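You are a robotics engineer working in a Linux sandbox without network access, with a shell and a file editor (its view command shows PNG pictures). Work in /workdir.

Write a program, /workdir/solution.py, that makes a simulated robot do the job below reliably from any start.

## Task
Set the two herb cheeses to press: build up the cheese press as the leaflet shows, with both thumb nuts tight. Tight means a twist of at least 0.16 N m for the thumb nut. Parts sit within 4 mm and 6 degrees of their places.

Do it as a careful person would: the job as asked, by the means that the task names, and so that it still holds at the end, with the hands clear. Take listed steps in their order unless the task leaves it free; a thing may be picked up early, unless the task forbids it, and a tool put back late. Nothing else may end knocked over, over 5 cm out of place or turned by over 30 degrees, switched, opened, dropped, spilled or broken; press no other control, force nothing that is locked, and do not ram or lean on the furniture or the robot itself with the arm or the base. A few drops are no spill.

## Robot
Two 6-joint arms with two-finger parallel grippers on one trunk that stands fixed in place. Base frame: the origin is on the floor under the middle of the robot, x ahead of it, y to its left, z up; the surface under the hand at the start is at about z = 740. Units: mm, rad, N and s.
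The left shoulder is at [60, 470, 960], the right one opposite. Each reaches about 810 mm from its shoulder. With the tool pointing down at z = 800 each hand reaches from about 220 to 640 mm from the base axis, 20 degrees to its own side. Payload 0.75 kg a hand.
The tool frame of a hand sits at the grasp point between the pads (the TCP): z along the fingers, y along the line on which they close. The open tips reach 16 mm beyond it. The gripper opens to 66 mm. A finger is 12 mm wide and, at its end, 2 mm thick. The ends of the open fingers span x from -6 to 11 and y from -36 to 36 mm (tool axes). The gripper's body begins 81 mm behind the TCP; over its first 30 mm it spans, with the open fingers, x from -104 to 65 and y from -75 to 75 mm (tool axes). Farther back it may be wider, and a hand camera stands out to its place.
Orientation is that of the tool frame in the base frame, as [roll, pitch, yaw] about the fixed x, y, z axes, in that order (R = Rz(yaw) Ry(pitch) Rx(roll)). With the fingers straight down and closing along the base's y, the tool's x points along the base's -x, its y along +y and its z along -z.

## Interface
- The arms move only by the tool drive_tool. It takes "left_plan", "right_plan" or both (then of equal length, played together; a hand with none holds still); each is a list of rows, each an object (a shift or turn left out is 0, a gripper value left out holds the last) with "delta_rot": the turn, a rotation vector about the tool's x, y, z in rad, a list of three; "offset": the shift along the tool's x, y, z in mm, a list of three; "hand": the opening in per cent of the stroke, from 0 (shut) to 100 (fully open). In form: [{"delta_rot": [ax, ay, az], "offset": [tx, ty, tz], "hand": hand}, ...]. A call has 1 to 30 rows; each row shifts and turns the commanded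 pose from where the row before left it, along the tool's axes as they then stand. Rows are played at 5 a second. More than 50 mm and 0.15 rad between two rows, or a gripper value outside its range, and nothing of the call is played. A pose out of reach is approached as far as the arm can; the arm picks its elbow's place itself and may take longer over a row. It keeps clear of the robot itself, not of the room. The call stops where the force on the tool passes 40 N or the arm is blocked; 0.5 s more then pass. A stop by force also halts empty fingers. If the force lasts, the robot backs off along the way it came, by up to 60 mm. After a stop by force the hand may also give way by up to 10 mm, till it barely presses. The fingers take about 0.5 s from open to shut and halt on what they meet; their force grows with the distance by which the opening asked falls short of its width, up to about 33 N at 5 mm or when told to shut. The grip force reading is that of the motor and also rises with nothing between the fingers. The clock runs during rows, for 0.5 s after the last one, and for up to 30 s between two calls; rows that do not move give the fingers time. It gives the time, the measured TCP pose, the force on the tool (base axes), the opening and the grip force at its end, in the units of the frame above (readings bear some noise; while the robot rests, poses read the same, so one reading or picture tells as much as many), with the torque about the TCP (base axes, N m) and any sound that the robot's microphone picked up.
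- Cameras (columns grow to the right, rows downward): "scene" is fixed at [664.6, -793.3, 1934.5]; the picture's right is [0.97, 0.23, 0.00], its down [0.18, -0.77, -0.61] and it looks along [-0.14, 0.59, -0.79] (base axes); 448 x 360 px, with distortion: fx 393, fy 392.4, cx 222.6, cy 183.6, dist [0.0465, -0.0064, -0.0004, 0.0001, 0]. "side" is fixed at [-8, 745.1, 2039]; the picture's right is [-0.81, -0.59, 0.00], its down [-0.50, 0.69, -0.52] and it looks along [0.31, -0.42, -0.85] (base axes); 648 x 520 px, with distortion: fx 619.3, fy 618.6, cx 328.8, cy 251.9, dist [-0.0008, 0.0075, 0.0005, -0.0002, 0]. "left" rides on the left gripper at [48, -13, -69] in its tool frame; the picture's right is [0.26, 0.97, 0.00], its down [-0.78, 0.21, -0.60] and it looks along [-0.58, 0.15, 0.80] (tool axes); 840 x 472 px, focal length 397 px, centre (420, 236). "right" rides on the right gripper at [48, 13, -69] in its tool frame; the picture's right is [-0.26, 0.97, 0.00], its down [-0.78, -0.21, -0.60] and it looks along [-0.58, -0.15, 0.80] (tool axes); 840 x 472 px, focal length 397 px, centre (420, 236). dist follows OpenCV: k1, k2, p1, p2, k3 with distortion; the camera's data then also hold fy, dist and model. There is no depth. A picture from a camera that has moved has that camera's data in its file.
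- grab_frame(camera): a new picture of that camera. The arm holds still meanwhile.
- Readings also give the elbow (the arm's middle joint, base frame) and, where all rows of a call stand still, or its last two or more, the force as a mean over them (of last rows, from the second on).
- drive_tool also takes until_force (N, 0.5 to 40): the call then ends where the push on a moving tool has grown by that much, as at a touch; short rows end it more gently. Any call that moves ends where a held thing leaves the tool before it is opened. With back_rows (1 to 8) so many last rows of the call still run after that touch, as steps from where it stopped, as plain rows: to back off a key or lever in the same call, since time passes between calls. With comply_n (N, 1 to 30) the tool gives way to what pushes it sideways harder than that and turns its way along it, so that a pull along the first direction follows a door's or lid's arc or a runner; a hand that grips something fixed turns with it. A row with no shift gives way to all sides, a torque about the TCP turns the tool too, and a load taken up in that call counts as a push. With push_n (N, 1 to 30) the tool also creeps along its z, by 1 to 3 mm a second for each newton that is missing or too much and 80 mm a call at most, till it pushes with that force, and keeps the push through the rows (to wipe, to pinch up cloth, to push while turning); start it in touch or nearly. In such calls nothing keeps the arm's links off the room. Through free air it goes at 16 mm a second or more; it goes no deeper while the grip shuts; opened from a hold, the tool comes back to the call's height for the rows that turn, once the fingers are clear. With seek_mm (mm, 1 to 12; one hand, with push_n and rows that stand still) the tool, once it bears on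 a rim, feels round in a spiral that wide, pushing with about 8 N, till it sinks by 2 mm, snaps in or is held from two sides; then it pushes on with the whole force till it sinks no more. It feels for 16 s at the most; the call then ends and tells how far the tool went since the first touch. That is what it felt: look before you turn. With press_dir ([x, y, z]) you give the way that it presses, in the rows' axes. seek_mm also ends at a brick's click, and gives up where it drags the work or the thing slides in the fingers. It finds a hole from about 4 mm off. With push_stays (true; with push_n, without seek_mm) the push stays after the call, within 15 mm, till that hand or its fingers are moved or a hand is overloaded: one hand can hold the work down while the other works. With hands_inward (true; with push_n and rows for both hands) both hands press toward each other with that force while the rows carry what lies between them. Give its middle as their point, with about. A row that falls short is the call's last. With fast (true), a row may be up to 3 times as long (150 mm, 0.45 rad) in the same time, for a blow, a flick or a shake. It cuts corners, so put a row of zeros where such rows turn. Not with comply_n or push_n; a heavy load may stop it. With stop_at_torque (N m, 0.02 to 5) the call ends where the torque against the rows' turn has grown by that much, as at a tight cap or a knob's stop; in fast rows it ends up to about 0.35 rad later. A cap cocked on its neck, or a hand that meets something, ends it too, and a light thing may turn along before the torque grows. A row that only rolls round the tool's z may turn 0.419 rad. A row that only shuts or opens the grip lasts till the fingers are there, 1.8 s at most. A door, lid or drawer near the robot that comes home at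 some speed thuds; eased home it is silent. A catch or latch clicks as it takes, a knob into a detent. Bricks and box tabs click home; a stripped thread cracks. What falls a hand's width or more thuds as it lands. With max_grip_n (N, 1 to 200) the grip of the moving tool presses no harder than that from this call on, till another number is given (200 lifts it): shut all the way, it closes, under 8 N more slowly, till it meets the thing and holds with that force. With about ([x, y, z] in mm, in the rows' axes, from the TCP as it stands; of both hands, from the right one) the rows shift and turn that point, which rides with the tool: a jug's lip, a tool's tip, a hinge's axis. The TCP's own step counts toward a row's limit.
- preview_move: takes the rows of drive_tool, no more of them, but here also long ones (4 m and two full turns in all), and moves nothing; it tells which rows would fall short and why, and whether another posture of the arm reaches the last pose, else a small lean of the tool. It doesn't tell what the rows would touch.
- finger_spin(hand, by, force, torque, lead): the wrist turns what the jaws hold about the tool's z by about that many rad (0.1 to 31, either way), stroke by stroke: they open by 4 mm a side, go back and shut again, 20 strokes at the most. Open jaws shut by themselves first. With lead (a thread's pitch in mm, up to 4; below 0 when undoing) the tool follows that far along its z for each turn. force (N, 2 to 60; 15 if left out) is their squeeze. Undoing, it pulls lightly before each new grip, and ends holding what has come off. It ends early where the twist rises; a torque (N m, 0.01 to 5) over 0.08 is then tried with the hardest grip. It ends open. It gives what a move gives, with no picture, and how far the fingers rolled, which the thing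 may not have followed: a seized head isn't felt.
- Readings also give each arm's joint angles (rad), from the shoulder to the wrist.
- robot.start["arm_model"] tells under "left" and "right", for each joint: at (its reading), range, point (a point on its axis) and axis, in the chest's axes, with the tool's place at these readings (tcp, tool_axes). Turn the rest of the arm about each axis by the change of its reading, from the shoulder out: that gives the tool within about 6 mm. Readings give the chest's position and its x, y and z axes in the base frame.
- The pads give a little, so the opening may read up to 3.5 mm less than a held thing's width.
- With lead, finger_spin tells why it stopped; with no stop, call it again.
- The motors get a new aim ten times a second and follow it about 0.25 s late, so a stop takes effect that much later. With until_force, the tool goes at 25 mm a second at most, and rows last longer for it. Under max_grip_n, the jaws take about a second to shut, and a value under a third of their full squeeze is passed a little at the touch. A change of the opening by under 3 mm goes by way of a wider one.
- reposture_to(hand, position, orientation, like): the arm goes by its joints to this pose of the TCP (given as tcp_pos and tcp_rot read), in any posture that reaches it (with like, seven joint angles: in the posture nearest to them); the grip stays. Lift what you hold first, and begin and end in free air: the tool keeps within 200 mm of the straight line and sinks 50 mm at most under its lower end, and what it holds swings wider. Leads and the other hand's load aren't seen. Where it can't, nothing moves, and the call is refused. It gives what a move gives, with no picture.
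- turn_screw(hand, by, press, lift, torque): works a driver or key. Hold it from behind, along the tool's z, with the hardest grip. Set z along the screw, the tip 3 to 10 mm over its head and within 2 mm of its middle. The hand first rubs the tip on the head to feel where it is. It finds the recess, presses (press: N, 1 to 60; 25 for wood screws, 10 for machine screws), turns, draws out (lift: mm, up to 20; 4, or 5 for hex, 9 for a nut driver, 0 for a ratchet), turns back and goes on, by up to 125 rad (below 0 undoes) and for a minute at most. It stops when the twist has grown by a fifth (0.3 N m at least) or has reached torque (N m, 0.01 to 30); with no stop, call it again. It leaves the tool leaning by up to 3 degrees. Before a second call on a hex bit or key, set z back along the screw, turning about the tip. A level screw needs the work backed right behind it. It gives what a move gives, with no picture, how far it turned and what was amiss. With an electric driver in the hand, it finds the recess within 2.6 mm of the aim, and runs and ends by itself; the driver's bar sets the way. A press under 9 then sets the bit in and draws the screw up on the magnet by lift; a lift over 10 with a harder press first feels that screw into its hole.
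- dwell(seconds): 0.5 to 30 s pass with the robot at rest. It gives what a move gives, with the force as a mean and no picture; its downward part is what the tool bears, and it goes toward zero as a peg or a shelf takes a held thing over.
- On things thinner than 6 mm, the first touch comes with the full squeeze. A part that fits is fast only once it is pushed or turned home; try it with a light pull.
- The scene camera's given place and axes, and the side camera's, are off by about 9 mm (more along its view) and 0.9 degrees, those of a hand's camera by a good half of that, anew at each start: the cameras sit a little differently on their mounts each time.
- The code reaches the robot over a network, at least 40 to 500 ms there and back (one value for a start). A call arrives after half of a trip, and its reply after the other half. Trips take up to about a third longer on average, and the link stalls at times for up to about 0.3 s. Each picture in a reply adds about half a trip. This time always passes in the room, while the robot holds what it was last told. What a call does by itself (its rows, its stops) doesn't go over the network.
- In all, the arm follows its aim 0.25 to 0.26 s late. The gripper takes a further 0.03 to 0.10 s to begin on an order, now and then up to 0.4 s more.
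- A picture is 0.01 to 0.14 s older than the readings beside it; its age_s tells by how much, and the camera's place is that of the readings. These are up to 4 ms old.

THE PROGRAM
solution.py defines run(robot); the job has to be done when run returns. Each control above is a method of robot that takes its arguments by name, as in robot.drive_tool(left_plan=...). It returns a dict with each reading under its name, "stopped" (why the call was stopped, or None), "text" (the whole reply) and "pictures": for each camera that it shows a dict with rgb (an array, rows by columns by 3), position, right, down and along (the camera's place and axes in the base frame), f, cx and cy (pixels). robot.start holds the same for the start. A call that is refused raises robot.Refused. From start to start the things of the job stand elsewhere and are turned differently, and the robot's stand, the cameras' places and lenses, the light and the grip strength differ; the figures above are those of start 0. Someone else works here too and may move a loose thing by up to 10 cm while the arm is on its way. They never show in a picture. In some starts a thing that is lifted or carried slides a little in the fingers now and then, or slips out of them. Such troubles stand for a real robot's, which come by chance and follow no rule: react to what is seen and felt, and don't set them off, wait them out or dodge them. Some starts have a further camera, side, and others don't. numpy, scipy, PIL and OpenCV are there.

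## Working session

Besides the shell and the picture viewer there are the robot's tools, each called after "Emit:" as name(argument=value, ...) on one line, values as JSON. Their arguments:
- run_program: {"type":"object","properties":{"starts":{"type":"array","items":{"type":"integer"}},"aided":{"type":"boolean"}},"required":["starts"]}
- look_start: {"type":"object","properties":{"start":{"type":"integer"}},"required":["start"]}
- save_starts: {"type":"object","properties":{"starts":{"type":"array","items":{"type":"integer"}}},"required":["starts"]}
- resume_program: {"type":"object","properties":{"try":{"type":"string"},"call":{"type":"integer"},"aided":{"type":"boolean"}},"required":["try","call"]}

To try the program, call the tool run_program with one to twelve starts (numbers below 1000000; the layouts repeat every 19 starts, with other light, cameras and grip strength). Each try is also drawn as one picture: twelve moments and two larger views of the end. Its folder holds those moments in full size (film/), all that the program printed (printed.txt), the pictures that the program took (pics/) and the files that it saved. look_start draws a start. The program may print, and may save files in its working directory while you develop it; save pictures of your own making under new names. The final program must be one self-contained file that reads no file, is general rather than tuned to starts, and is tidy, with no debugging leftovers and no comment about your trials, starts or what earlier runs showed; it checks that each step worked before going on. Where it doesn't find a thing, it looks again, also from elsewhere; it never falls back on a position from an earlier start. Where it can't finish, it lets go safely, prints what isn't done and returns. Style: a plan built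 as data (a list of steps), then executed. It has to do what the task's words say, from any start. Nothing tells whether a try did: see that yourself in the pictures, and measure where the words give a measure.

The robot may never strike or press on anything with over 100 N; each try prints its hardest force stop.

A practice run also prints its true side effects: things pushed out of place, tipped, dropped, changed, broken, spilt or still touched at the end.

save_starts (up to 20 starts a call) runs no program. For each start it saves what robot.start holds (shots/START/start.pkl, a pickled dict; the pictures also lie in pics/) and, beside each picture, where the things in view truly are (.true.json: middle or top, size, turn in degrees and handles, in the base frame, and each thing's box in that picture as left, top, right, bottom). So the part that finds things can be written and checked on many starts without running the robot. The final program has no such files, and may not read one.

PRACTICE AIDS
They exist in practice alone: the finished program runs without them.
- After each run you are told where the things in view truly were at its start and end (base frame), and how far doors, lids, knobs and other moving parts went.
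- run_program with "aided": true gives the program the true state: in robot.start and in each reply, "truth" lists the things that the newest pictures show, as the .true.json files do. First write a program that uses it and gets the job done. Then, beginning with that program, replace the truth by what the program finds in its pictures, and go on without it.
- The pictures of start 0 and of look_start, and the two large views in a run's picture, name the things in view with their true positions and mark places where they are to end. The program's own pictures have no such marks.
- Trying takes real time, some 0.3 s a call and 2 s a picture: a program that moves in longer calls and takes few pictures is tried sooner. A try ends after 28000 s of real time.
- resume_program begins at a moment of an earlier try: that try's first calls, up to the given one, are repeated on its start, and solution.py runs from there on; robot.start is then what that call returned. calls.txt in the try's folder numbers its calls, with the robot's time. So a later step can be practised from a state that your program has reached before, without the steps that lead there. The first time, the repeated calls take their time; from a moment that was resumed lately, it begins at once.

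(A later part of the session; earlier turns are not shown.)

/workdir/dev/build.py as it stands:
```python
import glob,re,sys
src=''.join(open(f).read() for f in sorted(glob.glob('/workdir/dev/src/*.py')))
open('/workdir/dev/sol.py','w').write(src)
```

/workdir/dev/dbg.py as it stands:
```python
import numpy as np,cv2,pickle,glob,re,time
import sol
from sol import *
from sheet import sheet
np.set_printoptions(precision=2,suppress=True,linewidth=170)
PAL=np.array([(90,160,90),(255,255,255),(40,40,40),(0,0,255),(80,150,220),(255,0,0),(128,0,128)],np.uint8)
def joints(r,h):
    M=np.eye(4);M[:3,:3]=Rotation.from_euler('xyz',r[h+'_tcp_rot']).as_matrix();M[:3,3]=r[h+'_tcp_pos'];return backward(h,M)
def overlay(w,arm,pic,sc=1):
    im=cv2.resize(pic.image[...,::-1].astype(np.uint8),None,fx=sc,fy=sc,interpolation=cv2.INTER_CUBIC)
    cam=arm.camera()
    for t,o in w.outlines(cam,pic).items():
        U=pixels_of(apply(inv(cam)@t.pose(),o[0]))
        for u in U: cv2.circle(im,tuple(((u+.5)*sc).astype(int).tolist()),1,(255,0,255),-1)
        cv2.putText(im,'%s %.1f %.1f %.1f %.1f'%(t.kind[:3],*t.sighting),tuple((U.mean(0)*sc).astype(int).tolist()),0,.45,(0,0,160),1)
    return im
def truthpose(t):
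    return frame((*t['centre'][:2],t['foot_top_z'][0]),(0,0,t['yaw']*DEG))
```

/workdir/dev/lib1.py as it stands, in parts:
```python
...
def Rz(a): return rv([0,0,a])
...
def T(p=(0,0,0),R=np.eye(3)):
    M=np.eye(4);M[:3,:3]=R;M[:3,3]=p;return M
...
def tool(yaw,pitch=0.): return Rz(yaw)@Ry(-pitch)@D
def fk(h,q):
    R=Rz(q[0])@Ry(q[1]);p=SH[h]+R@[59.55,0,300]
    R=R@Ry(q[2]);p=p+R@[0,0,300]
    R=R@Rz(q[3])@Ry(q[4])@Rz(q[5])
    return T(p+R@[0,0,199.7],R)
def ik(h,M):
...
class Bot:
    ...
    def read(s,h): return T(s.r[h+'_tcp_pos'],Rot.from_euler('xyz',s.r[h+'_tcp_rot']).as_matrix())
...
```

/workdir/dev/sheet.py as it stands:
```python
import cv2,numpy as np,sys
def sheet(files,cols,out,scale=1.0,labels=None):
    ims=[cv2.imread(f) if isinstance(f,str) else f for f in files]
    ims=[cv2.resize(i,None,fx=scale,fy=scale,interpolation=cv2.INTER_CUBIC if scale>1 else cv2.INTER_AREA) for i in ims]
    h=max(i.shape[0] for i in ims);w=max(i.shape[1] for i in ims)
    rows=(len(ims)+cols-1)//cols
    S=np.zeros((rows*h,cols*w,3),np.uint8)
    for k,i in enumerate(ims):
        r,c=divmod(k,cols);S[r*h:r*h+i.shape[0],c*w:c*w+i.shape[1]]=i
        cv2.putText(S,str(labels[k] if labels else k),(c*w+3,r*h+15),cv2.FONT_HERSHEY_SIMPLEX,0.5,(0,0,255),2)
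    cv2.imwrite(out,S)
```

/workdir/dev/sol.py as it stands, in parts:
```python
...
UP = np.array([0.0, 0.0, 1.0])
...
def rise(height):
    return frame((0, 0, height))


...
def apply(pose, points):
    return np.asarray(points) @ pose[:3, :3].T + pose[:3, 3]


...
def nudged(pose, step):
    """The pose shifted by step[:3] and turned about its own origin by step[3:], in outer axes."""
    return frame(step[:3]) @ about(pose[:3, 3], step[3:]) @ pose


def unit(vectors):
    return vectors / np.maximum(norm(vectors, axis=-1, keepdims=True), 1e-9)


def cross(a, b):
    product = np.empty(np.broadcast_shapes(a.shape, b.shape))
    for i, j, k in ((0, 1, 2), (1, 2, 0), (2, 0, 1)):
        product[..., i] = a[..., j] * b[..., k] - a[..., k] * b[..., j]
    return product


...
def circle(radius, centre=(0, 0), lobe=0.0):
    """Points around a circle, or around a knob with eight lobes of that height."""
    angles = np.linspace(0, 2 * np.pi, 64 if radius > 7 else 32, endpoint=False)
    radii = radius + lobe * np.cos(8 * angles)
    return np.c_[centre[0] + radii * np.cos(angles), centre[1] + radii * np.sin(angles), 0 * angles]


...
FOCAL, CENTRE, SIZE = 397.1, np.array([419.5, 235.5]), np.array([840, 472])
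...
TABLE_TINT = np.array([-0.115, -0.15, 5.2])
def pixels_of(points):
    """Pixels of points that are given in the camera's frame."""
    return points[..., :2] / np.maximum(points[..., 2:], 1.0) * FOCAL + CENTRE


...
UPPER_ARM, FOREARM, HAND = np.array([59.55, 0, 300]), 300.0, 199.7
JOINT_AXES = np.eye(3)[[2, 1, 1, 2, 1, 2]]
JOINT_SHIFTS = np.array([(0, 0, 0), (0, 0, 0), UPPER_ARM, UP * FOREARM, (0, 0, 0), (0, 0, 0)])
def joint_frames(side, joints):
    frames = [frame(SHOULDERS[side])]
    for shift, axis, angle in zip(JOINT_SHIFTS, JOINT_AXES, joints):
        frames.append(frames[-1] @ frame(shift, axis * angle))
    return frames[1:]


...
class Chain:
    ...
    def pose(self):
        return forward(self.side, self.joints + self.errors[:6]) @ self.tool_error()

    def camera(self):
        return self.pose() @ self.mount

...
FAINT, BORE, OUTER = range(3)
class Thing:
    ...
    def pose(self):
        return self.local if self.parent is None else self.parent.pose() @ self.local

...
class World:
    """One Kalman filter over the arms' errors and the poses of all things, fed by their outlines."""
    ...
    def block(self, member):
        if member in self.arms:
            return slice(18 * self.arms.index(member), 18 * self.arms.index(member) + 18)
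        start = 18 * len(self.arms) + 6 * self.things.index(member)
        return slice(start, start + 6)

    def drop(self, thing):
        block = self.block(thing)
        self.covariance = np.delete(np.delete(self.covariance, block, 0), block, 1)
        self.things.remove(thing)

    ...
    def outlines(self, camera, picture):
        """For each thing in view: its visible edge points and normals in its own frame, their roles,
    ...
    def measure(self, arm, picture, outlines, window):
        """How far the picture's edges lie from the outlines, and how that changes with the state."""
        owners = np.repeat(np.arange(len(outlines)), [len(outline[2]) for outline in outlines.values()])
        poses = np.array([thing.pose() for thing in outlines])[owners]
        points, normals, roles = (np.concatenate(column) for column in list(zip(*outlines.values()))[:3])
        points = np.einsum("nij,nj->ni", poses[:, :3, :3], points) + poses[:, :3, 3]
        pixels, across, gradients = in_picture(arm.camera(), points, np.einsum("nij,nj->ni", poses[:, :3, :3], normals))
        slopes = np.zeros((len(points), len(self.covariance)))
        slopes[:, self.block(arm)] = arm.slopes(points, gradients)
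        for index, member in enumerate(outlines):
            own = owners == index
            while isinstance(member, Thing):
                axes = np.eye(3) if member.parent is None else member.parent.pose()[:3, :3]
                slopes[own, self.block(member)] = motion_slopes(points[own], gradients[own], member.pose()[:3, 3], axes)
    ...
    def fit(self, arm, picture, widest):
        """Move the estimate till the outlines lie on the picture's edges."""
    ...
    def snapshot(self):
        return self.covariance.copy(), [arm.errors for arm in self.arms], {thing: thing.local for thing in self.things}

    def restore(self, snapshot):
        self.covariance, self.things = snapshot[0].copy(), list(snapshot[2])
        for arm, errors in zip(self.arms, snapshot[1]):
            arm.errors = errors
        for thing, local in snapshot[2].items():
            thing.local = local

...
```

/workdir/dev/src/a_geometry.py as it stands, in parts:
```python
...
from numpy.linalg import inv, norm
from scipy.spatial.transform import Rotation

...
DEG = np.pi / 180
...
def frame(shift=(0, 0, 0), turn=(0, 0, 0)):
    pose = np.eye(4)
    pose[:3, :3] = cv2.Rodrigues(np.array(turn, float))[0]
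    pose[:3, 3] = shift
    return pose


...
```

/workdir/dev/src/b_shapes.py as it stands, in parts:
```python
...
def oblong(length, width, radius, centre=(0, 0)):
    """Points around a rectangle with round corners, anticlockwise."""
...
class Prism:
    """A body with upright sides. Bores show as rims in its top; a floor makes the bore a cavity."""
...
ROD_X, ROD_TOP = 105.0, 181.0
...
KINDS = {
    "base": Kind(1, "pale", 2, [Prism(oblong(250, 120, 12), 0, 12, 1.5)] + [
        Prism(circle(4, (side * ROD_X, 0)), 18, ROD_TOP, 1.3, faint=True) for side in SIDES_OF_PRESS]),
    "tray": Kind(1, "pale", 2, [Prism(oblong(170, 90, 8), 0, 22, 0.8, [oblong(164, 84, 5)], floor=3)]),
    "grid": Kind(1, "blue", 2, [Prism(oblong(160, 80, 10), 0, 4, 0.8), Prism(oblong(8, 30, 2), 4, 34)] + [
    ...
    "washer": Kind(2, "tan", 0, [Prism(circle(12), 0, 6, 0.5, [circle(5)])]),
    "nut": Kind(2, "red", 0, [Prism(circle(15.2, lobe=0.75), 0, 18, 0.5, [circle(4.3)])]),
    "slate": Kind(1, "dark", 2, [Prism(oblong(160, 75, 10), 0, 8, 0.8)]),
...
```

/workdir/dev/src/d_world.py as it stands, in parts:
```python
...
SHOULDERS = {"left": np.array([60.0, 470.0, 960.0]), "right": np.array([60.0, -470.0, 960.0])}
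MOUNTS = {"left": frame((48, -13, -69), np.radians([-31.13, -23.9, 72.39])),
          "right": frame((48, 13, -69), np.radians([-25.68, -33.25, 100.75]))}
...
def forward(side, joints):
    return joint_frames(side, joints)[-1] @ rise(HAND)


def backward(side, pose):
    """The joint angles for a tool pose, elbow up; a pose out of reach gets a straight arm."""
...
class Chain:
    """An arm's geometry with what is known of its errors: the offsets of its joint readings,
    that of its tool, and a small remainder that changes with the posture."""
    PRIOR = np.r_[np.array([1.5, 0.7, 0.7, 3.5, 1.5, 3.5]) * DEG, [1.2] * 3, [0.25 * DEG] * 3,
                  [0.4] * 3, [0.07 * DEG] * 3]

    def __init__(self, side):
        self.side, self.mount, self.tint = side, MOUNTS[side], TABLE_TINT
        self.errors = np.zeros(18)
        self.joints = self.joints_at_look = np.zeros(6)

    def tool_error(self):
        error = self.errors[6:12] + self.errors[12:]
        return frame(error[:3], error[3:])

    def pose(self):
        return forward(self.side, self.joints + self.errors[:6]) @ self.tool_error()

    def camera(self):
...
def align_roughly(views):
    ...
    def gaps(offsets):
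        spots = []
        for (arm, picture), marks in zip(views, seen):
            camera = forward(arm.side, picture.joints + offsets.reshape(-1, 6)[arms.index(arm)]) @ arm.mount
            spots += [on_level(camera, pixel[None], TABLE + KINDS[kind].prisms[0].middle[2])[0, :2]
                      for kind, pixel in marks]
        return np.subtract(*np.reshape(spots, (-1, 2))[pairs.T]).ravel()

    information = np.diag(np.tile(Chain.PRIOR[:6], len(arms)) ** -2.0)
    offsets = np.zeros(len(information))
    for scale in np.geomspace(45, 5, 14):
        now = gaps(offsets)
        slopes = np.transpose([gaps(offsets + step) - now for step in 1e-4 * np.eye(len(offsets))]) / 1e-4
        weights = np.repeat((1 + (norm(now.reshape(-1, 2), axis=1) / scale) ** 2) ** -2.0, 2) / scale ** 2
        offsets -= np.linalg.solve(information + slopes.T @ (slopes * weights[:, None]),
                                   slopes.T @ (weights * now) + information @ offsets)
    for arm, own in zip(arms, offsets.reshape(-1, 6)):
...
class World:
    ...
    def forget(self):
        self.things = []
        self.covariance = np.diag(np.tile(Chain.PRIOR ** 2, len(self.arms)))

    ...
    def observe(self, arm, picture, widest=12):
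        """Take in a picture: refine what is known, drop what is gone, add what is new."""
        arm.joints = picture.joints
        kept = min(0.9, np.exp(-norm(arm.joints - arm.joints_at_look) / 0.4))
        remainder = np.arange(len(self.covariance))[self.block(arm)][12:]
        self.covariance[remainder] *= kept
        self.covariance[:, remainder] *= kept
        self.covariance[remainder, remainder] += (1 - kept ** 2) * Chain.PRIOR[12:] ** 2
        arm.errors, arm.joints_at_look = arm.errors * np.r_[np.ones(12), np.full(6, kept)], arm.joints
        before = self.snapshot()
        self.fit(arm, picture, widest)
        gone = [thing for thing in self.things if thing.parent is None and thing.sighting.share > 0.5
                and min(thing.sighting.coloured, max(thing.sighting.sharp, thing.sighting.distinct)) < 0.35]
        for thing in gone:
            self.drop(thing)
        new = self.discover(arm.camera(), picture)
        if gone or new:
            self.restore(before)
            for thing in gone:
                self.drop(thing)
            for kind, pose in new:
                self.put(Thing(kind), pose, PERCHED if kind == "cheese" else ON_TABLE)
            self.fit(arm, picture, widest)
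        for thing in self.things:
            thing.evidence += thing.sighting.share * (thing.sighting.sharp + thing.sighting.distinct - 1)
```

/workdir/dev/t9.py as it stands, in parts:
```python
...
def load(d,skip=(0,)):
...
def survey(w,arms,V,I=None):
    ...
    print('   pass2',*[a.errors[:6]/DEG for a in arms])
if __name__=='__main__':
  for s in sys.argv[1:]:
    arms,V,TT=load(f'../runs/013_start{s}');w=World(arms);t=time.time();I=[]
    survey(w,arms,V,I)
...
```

View /workdir/view/a.png

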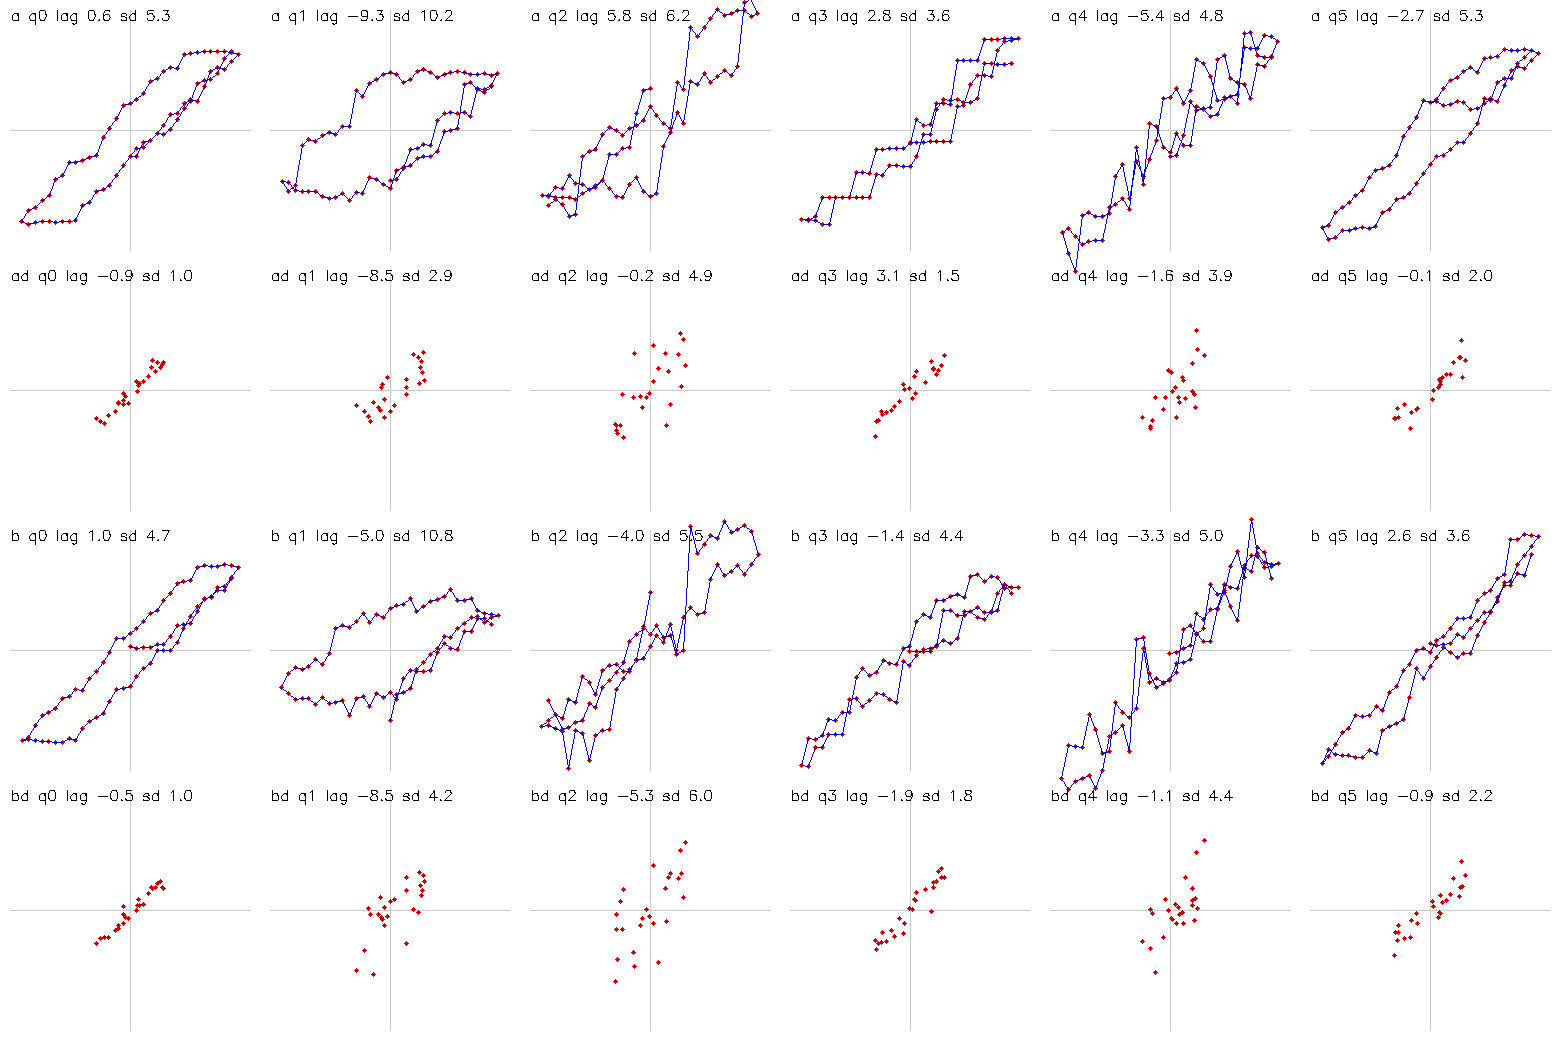

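```bash
cd /workdir/dev; cat > /tmp/a.py <<'E'
import pickle,numpy as np,cv2,sys
sys.path.insert(0,'/workdir/dev')
from lib1 import *
o=pickle.load(open('/workdir/runs/014_start8/fr.pkl','rb'))
im=np.full((4*300,5*300,3),255,np.uint8)
h='right'
for r,k in enumerate(['a','ad','b','bd']):
    M=T((480,-150,960),tool(0.6,0.0)) if k[0]=='a' else T((600,-150,960),tool(0.5,0.4))
    q0=ik(h,M);B=Rz(q0[0])
    def c(d):
        P=fk(h,q0+d);return np.r_[(P[:3,3]-M[:3,3])@B,Rot.from_matrix(P[:3,:3]@M[:3,:3].T).as_rotvec()[:3]@B*300]
    A=np.array([c(d[:6]) for d in o[k]]);R=np.array([c(d[6:]) for d in o[k]])
    for j in range(5):
        x0,y0=j*300+150,r*300+150
        cv2.line(im,(x0-120,y0),(x0+120,y0),(200,200,200));cv2.line(im,(x0,y0-120),(x0,y0+120),(200,200,200))
        sc=120/np.abs(A[:,j]).max()*(1 if 'd' not in k else .6)
        P=np.c_[x0+A[:,j]*sc,y0-(R[:,j]-R[:,j].mean())*sc].astype(int)
        for p in P: cv2.circle(im,tuple(p.tolist()),2,(0,0,200),-1)
        if 'd' not in k: cv2.polylines(im,[P.astype(np.int32)],False,(200,0,0))
        lag=A[:,j]-R[:,j]
        cv2.putText(im,'%s %s lag %.1f sd %.1f max %.0f'%(k,['rad','tan','z','rr','rt'][j],lag.mean(),lag.std(),np.abs(A[:,j]).max()),(x0-140,y0-130),0,.5,(0,0,0))
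cv2.imwrite('/workdir/view/a.png',im)
E
python /tmp/a.py
```

```text
(no output)
```

View /workdir/view/a.png

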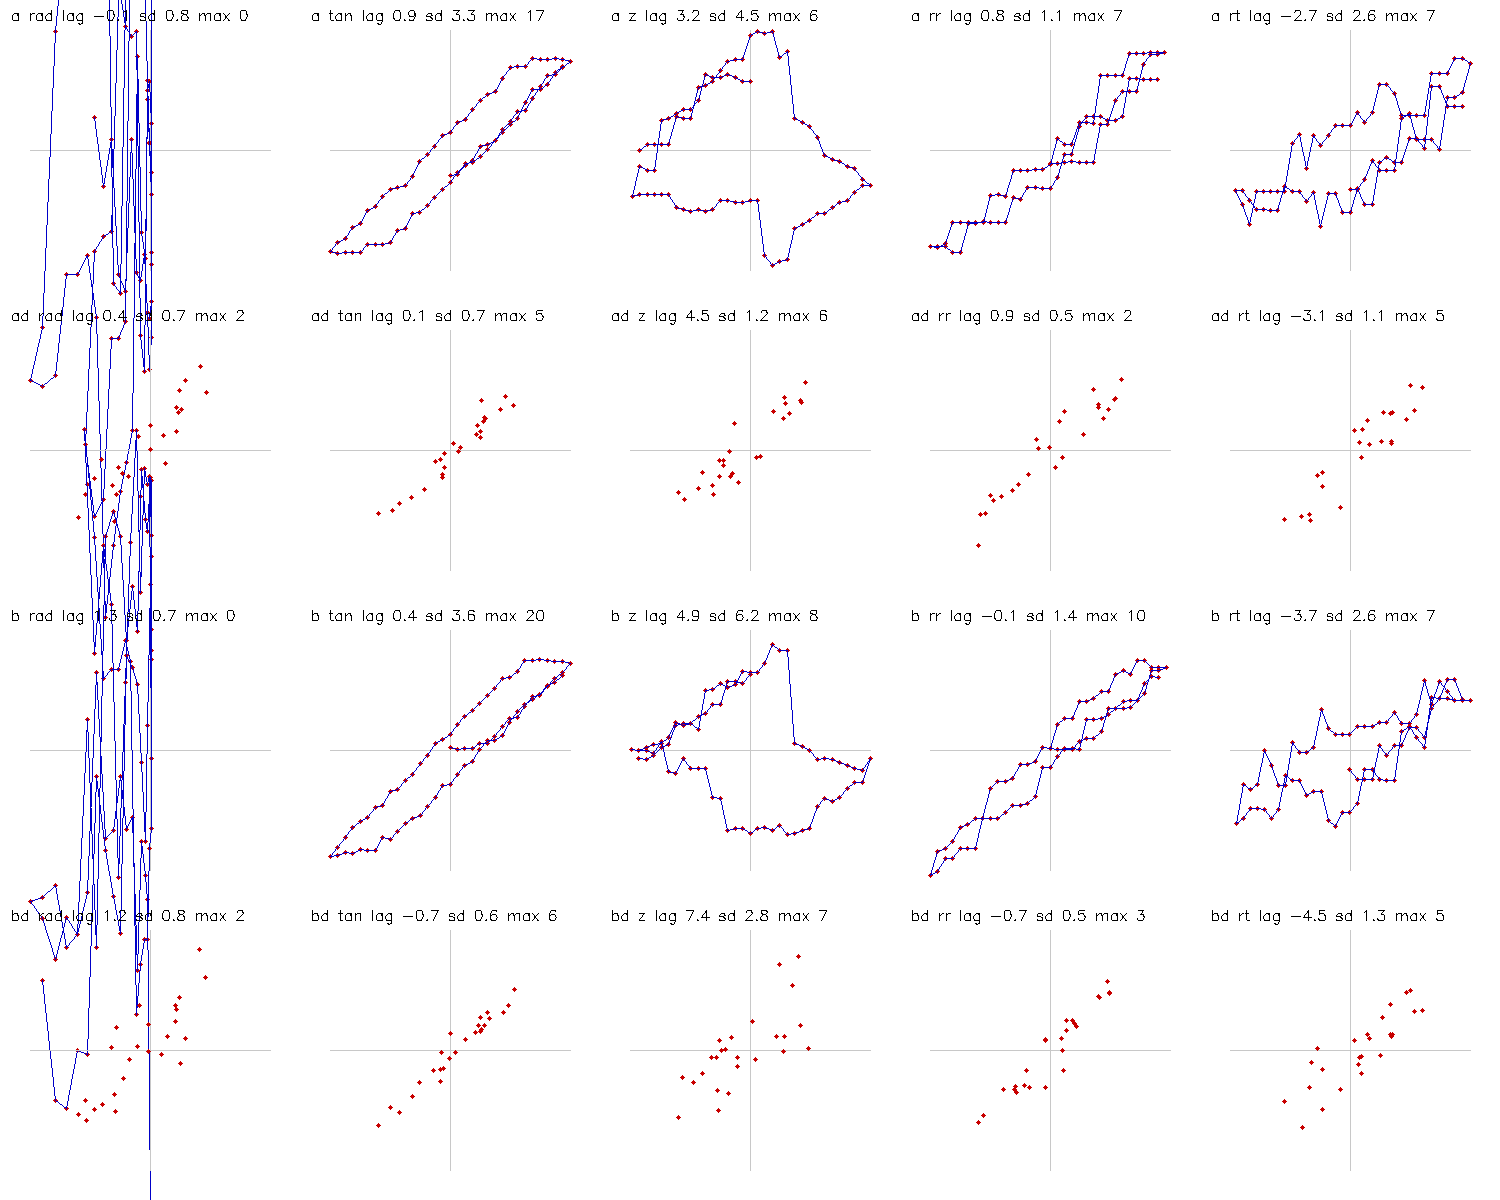

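```bash
cd /workdir/dev; python - <<'E'
import re
p='src/d_world.py';s=open(p).read()
s=s.replace('''    PRIOR = np.r_[np.array([1.5, 0.7, 0.7, 3.5, 1.5, 3.5]) * DEG, [1.2] * 3, [0.25 * DEG] * 3,
                  [0.4] * 3, [0.07 * DEG] * 3]

    def __init__(self, side):
        self.side, self.mount, self.tint = side, MOUNTS[side], TABLE_TINT
        self.errors = np.zeros(18)
        self.joints = self.joints_at_look = np.zeros(6)
''','''    SPREAD = np.r_[np.array([2, 1, 1, 4, 2, 3.5]) * DEG, [1.2] * 3, [0.25 * DEG] * 3, [0.4] * 3, [0.07 * DEG] * 3]

    def __init__(self, side):
        self.side, self.mount, self.tint = side, MOUNTS[side], TABLE_TINT
        self.errors = np.zeros(18)
        self.joints = self.joints_at_look = np.zeros(6)

    def prior(self):
        """The errors' covariance: the tool may be degrees off, but its tips only some millimetres."""
        joints = backward(self.side, frame(SHOULDERS[self.side] + (520, 0, -140), (0, np.pi, 0)))
        tips = np.array([forward(self.side, joints + step)[:3, 3] for step in 1e-4 * np.eye(6)])
        slopes = np.pad((tips - forward(self.side, joints)[:3, 3]) / 1e-4, ((0, 12), (0, 0)))
        return inv(np.diag(self.SPREAD ** -2.0) + slopes @ slopes.T / 3.0 ** 2)
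''')
s=s.replace("information = np.diag(np.tile(Chain.PRIOR[:6], len(arms)) ** -2.0)","information = inv(block_diag(*(arm.prior()[:6, :6] for arm in arms)))")
s=s.replace("self.covariance = np.diag(np.tile(Chain.PRIOR ** 2, len(self.arms)))","self.covariance = block_diag(*(arm.prior() for arm in self.arms))")
s=s.replace("Chain.PRIOR[12:]","Chain.SPREAD[12:]")
open(p,'w').write(s)
p='src/a_geometry.py';s=open(p).read()
s=s.replace("from scipy.spatial.transform","from scipy.linalg import block_diag\nfrom scipy.spatial import ConvexHull\nfrom scipy.spatial.transform")
open(p,'w').write(s)
p='src/b_shapes.py';s=open(p).read()
s=s.replace('Prism(oblong(250, 120, 12), 0, 12, 1.5)','Prism(oblong(250, 120, 12), 0, 12, 2)').replace('18, ROD_TOP, 1.3,','18, ROD_TOP, 1.8,').replace('Prism(oblong(170, 90, 8), 0, 22, 0.8,','Prism(oblong(170, 90, 8), 0, 22, 1.2,').replace('[circle(4.3)]','[circle(4.1)]')
open(p,'w').write(s)
E
python build.py; export OMP_NUM_THREADS=1; (python t9.py 0 3 4 7 10 > /tmp/o1 &  python t9.py 12 14 15 16 17 >/tmp/o2; wait); cat /tmp/o1 /tmp/o2 | grep -v pass1
```

```text
   rough [-0.08  0.11  0.17  0.11 -0.25 -3.24] [ 0.74  0.03  0.41 -2.5  -1.68 -3.37]
   pass2 [ 0.28 -0.01 -0.29  0.06  0.39 -3.02] [ 1.05  0.48 -0.64 -2.37 -0.99 -3.42]
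0 9.4s mean [3.36 2.8 ] sd [1.67 2.86] minev -0.4 ['MISS tray [377.0, 380.0, 751.0]']
   rough [-0.07 -0.06  0.27  0.47 -0.77 -1.3 ] [-1.25  0.07 -0.13  3.67  0.34  0.75]
   pass2 [-0.07  0.52 -0.2   0.93 -0.55 -0.9 ] [-2.63  0.37  1.    4.99  0.52  0.08]
3 11.6s mean [0.86 4.43] sd [3.15 4.19] minev 0.3 ['MISS tray [383.0, 125.0, 751.0]', 'MISS bar [280.0, -536.0, 748.0]', 'MISS nut [282.0, -265.0, 749.0]']
   rough [-1.48 -0.2   0.53  4.43 -1.99 -1.77] [ 1.07  0.13  0.1  -2.72  0.18 -4.61]
   pass2 [-1.83  0.23 -0.14  4.5  -1.88 -2.05] [ 0.49  0.57 -0.8  -2.65  0.91 -4.65]
4 9.2s mean [ 2.52 -2.74] sd [2.18 1.82] minev 2.0 []
   rough [-1.04  0.06  0.1   3.06 -0.2  -1.35] [-2.27  0.16 -0.49  6.61  2.38  1.86]
   pass2 [-1.24 -0.37  0.48  2.91  0.19 -0.86] [-3.13 -0.36  0.    7.07  3.02  1.46]
7 7.7s mean [-8.19 -0.85] sd [3.1 1.5] minev 1.0 []
   rough [-0.4   0.33 -0.26  1.38  1.39 -1.49] [-0.81 -0.02  0.4   2.05 -0.96 -2.43]
   pass2 [ 0.48 -0.44  0.82  0.73  1.26 -0.87] [-0.26 -0.03 -0.24  2.34 -0.34 -2.72]
10 8.0s mean [0.3  5.52] sd [3.25 1.57] minev 1.0 []
   rough [ 0.48 -0.09  0.41 -1.11 -1.47 -1.85] [ 1.71 -0.01 -0.01 -4.95  0.34  3.31]
   pass2 [-0.5  -0.03  0.03 -0.76 -3.05 -1.79] [ 1.06  0.57 -0.69 -5.13  0.81  3.45]
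12 10.2s mean [ 2.3  -6.62] sd [3.55 1.66] minev 1.3 []
   rough [-1.21  0.16  0.28  4.01  0.04 -2.96] [-0.5  -0.09  0.33  1.61 -1.26 -0.3 ]
   pass2 [-0.8   0.27  0.04  3.93  0.38 -2.57] [-0.18  0.51 -0.94  1.83 -0.39 -0.26]
14 11.5s mean [3.28 5.46] sd [2.47 1.94] minev 0.7 []
   rough [-0.19 -0.14  0.48  0.56 -1.37 -0.46] [-0.02 -0.03  0.3   0.06 -0.76 -1.31]
   pass2 [-0.04 -0.5   1.44  0.45 -2.33 -0.07] [-0.15 -0.08 -0.12  0.22 -0.56 -2.5 ]
15 9.4s mean [2.88 0.49] sd [1.17 1.83] minev 1.7 []
   rough [-0.36  0.2   0.27  1.29  0.02 -0.02] [-0.08  0.26  0.37 -0.5  -0.63  1.33]
   pass2 [-0.21 -0.19  0.57  1.32  0.09  0.01] [ 0.49  0.18  0.01 -0.6  -0.53  1.3 ]
16 9.2s mean [-1.38  2.71] sd [1.79 0.92] minev 2.5 []
   rough [ 0.27  0.14 -0.   -0.64  1.49  1.03] [-0.02  0.55 -0.24 -0.6   1.2   1.52]
   pass2 [ 0.48 -0.35  0.45 -0.65  1.32  1.32] [ 0.25 -0.31  0.37 -0.63  0.8   1.27]
17 6.3s mean [-5.92  0.52] sd [0.97 1.33] minev 2.0 []
```

```bash
cd /workdir/dev; cat > t13.py <<'E'
from t9 import *
import sol
def collect(s):
    arms,V,TT=load(f'../runs/013_start{s}');w=World(arms)
    survey(w,arms,V)
    for t in list(w.things):
        if t.evidence<1: w.drop(t)
    D=[]
    for ai,a in enumerate(arms):
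        for p in V[a]:
            sn=w.snapshot();a.joints=p.joints
            b=w.block(a);w.covariance[b,b][12:,12:]+=np.diag(np.repeat([2,.4*DEG],3)**2)
            w.fit(a,p,12)
            o=w.outlines(a.camera(),p)
            w.measure(a,p,o,2)
            owners,roles,offsets,found,gr,pts=w.dbg
            cam=a.camera();px=pixels_of(apply(inv(cam),pts));ac=unit(gr@cam[:3,:2])
            th=np.array([w.things.index(t) for t in o])[owners]
            good=np.array([t.sighting.sharp>.55 for t in o])[owners]
            loc=np.array([apply(inv(w.things[i].pose()),q) for i,q in zip(th,pts)])
            k=found&good&(roles!=BORE)&(abs(offsets)<1.3)
            D.append(dict(arm=ai,q=p.joints,th=th[k],loc=loc[k],px=px[k]+ac[k]*offsets[k,None],ac=ac[k]))
            w.restore(sn)
    tr=[]
    for t in w.things:
        c=[x for x in TT if x['name'].split()[-1]==t.kind and norm(np.array(x['centre'][:2])-t.pose()[:2,3])<20]
        tr.append(c[0] if c else None)
    pickle.dump(dict(D=D,poses=[t.pose() for t in w.things],kinds=[t.kind for t in w.things],tr=tr,err=[a.errors for a in arms],mount=[a.mount for a in arms]),open(f'/tmp/c{s}.pkl','wb'))
for s in sys.argv[1:]: collect(s)
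E
export OMP_NUM_THREADS=1; (python t13.py 0 4 7 10 > /tmp/o1 &  python t13.py 12 14 15 16 17 >/tmp/o2; wait)
cat > t14.py <<'E'
from dbg import *
import sys
from scipy.optimize import least_squares
from sol import joint_frames
S=['left','right']
def grav(side,q):
    F=joint_frames(side,q);T=forward(side,q)
    ms=[(F[1][:3,3]*.4+F[2][:3,3]*.6,.8),(F[2][:3,3]*.5+F[3][:3,3]*.5,.75),(F[3][:3,3]*.5+T[:3,3]*.5,.9)]
    t=np.zeros(6)
    for j,first in((1,0),(2,1),(3,2),(4,2)):
        ax=F[j][:3,:3]@JOINT_AXES[j]
        t[j]=sum(np.cross((p-F[j][:3,3])/1000,[0,0,-9.81*m])@ax for p,m in ms[first:])
    return t
def ba(C,opts,fix=False):
    D=C['D'];n=len(C['poses'])
    sp={'dq':np.tile(Chain.SPREAD[:6]*2,2),'tool':np.tile(np.repeat([1.2,.25*DEG],3),2),'th':np.tile([40,40,.3,.3],n)}
    if 'tool' in opts: sp['tool']*=6
    if 'f' in opts: sp['f']=np.tile([.02,.005,.03,5,5],2)
    if 'g' in opts: sp['g']=np.tile([.01]*4,2)
    if 'len' in opts: sp['len']=np.tile([3.]*5+[.01,.01],2)
    if 'gain' in opts: sp['gain']=np.tile([.02]*6,2)
    if 'rem' in opts: sp['rem']=np.tile(np.repeat([2,.4*DEG],3),len(D))
    sp['bias']=np.array([.5])
    keys=list(sp);cut=np.cumsum([len(sp[k]) for k in keys])[:-1];sig=np.concatenate([sp[k] for k in keys])
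    G=[grav(S[d['arm']],d['q']) for d in D]
    def res(x):
        P=dict(zip(keys,np.split(x*sig,cut)));out=[x]
        poses=np.array([nudged(p,np.r_[e[:3],0,0,e[3]]) for p,e in zip(C['poses'],P['th'].reshape(-1,4))])
        for i,d in enumerate(D):
            a=d['arm'];q=d['q']+P['dq'][6*a:6*a+6]
            if 'g' in P: q=q+np.r_[0,P['g'][4*a:4*a+4],0]*G[i]
            if 'gain' in P: q=q+P['gain'][6*a:6*a+6]*(d['q']-[0,.3,1.2,0,1.5,0])
            if 'len' in P:
                l=P['len'][7*a:7*a+7];M=frame(SHOULDERS[S[a]]+l[:3],(l[5],l[6],0))
                for sh,ax,an in zip(JOINT_SHIFTS+np.outer([0,0,l[3],l[4],0,0],UP),JOINT_AXES,q): M=M@frame(sh,ax*an)
                M=M@rise(HAND)
            else: M=forward(S[a],q)
            t=P['tool'][6*a:6*a+6]
            if 'rem' in P: t=t+P['rem'][6*i:6*i+6]
            cam=M@C['mount'][a]@frame(t[:3],t[3:])
            T=poses[d['th']];X=np.einsum('nij,nj->ni',T[:,:3,:3],d['loc'])+T[:,:3,3]
            L=apply(inv(cam),X);u=L[:,:2]/L[:,2:]
            c=CENTRE
            if 'f' in P:
                f=P['f'][5*a:5*a+5];u=u*(1+f[0]+np.array([0,f[1]])+f[2]*(u**2).sum(1,keepdims=True));c=c+f[3:]
            r=((u*FOCAL+c-d['px'])*d['ac']).sum(1)+P['bias']
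            out.append(r/.8)
        res.poses=poses;res.P=P;res.n=sum(len(o) for o in out[1:]);res.rms=np.sqrt(np.mean(np.concatenate(out[1:])**2))*.8
        if fix: out+=[(p[:2,3]-t['centre'][:2])/.3 for p,t in zip(poses,C['tr']) if t and t['tilt']<1]
        return np.concatenate(out)
    x=np.zeros(len(sig));x[:12]=np.r_[C['err'][0][:6],C['err'][1][:6]]/sig[:12]
    for it in range(4):
        r=res(x);J=np.array([(res(x+e)-r)/1e-4 for e in np.eye(len(x))*1e-4]).T
        wt=np.ones(len(r))
        if it>1: wt[len(x):]=1/np.sqrt(1+(r[len(x):])**2)
        x=x-np.linalg.lstsq(J*wt[:,None],r*wt,rcond=None)[0]
    res(x)
    E=np.array([p[:2,3]-t['centre'][:2] for p,t in zip(res.poses,C['tr']) if t])
    return res.rms,E.mean(0),E.std(0),res.P
if __name__=='__main__':
  for s in sys.argv[1:]:
    C=pickle.load(open(f'/tmp/c{s}.pkl','rb'))
    for o in([],['tool'],['f'],['g'],['len'],['gain'],['rem']):
        r=ba(C,o);print(s,o,'%.3f'%r[0],r[1],r[2],*[r[3][k]*(1000 if k in('g','gain') else 1) for k in o if k!='rem'])
E
(python t14.py 12 7 > /tmp/o1 &  python t14.py 14 10 >/tmp/o2; wait); cat /tmp/o1 /tmp/o2
```

```text
12 [] 0.391 [ 2.05 -6.98] [4.15 1.67]
12 ['tool'] 0.391 [ 2.05 -6.98] [4.15 1.67] [ 0.5  -0.25 -0.1   0.   -0.   -0.    0.19 -0.74 -0.45 -0.    0.    0.  ]
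12 ['f'] 0.384 [ 2.05 -6.97] [4.18 1.65] [-0.   -0.    0.   -0.12  0.59 -0.   -0.   -0.    0.98 -0.15]
12 ['g'] 0.382 [ 2.11 -7.03] [4.21 1.71] [ -0.17  -1.63   1.94   2.06   0.67  -3.46 -15.44   4.8 ]
12 ['len'] 0.361 [ 3.06 -7.18] [3.55 1.59] [-0.07 -0.8   1.33 -0.62  0.16 -0.   -0.   -0.    0.85  2.85 -0.64 -0.05 -0.   -0.01]
12 ['gain'] 0.365 [ 2.25 -6.31] [3.93 1.56] [-0.07 -2.1  -0.98 -6.31 -1.03 -0.81 -2.37 -4.09 -6.03  8.81 -5.87 -2.4 ]
12 ['rem'] 0.339 [ 3.38 -7.74] [3.16 1.49]
7 [] 0.528 [-8.1 -2.2] [3.88 1.62]
7 ['tool'] 0.528 [-8.11 -2.2 ] [3.88 1.61] [ 0.48 -0.39 -0.37 -0.    0.   -0.   -0.57 -0.77 -1.04 -0.    0.    0.  ]
7 ['f'] 0.516 [-7.61 -2.03] [3.54 1.52] [ 0.   -0.   -0.   -0.21  1.15 -0.01  0.   -0.   -1.35 -2.9 ]
7 ['g'] 0.489 [-9.13 -2.46] [4.12 1.75] [-0.17 -3.59 14.37  5.13 -0.31  1.47 30.59 -4.44]
7 ['len'] 0.423 [-6.29 -0.07] [3.12 1.33] [-0.21  4.79 -2.61  1.97 -0.37  0.    0.    0.05 -4.84  2.17 -0.32  0.9   0.01 -0.01]
7 ['gain'] 0.459 [-10.36  -3.82] [4.84 1.95] [  1.52   0.91   1.47 -14.65   0.14   0.19   5.38   3.13   1.2  -22.12   4.05   2.92]
7 ['rem'] 0.395 [-5.57  0.56] [3.08 1.41]
14 [] 0.421 [3.89 5.01] [2.8  1.46]
14 ['tool'] 0.421 [3.89 5.01] [2.81 1.46] [ 0.04 -0.   -0.98 -0.    0.   -0.   -0.24  0.48 -0.91 -0.   -0.   -0.  ]
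14 ['f'] 0.413 [3.88 4.95] [2.79 1.45] [ 0.   -0.    0.    0.09  1.39 -0.   -0.    0.   -0.5   0.51]
14 ['g'] 0.408 [3.55 5.04] [2.83 1.39] [ 0.38 -4.11  0.49  9.08 -0.14  0.59 11.39  0.8 ]
14 ['len'] 0.400 [3.33 5.57] [2.83 1.82] [-0.06  0.8  -1.47  0.1  -0.11  0.    0.    0.06 -0.84 -2.19  1.49 -0.61  0.    0.  ]
14 ['gain'] 0.402 [3.58 4.25] [2.43 1.15] [ -2.43  -5.44  -4.88   3.89  -3.86  -0.48   1.1    4.29   3.99 -12.67   1.3    0.8 ]
14 ['rem'] 0.373 [2.86 5.37] [2.21 1.59]
10 [] 0.428 [1.79 4.51] [3.04 1.56]
10 ['tool'] 0.428 [1.79 4.51] [3.03 1.56] [ 0.11  0.22 -0.72 -0.   -0.   -0.   -0.12 -0.21 -0.44 -0.   -0.   -0.  ]
10 ['f'] 0.416 [1.78 4.53] [2.99 1.51] [ 0.   -0.    0.    0.59  0.71  0.   -0.    0.   -0.3   1.51]
10 ['g'] 0.419 [1.42 4.73] [3.11 1.55] [ 0.23 -3.48  7.42  5.4  -0.24 -6.22  8.48  9.81]
10 ['len'] 0.416 [0.7  4.25] [2.67 1.51] [-0.12  1.18  1.12 -0.7   0.1   0.    0.    0.08 -1.06  0.13 -0.2   0.46  0.    0.01]
10 ['gain'] 0.412 [1.96 5.84] [3.59 1.71] [-0.02 -6.84 -7.78  0.06 -3.51 -0.31 -2.07 -8.53 -4.39 -2.61 -2.73 -0.47]
10 ['rem'] 0.380 [0.17 4.32] [2.42 1.35]
```

```bash
cd /workdir/dev; cat > /tmp/a.py <<'E'
import sys
sys.path.insert(0,'/workdir/dev')
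from t14 import *
import t14
for s in sys.argv[1:]:
    C=pickle.load(open(f'/tmp/c{s}.pkl','rb'))
    A=np.array([p[:2,3] for p,t in zip(C['poses'],C['tr']) if t]);B=np.array([t['centre'][:2] for t in C['tr'] if t])
    J=np.vstack([np.c_[np.ones(len(B)),0*B[:,0],-B[:,1]],np.c_[0*B[:,0],np.ones(len(B)),B[:,0]]]);y=(A-B).T.ravel()
    x=np.linalg.lstsq(J,y,rcond=None)[0];r=y-J@x
    print(s,x[:2],'%.2f deg'%(x[2]/DEG),'res sd %.2f'%r.std(),'max %.1f'%abs(r).max(),len(B))
E
python /tmp/a.py 0 4 7 10 12 14 15 16 17
```

```text
0 [ 3.28 -0.95] 0.32 deg res sd 0.56 max 1.1 15
4 [3.56 1.08] -0.44 deg res sd 1.09 max 2.5 16
7 [-6.34  4.54] -0.58 deg res sd 0.57 max 1.2 15
10 [-1.9 -0.4] 0.62 deg res sd 0.77 max 3.0 16
12 [ 4.25 -0.7 ] -0.66 deg res sd 0.86 max 3.9 16
14 [1.99 1.26] 0.45 deg res sd 0.44 max 0.9 15
15 [ 2.61 -0.61] 0.13 deg res sd 1.45 max 5.3 16
16 [-2.3  0.2] 0.27 deg res sd 0.97 max 4.6 16
17 [-5.96 -0.15] 0.07 deg res sd 1.13 max 3.3 16
```

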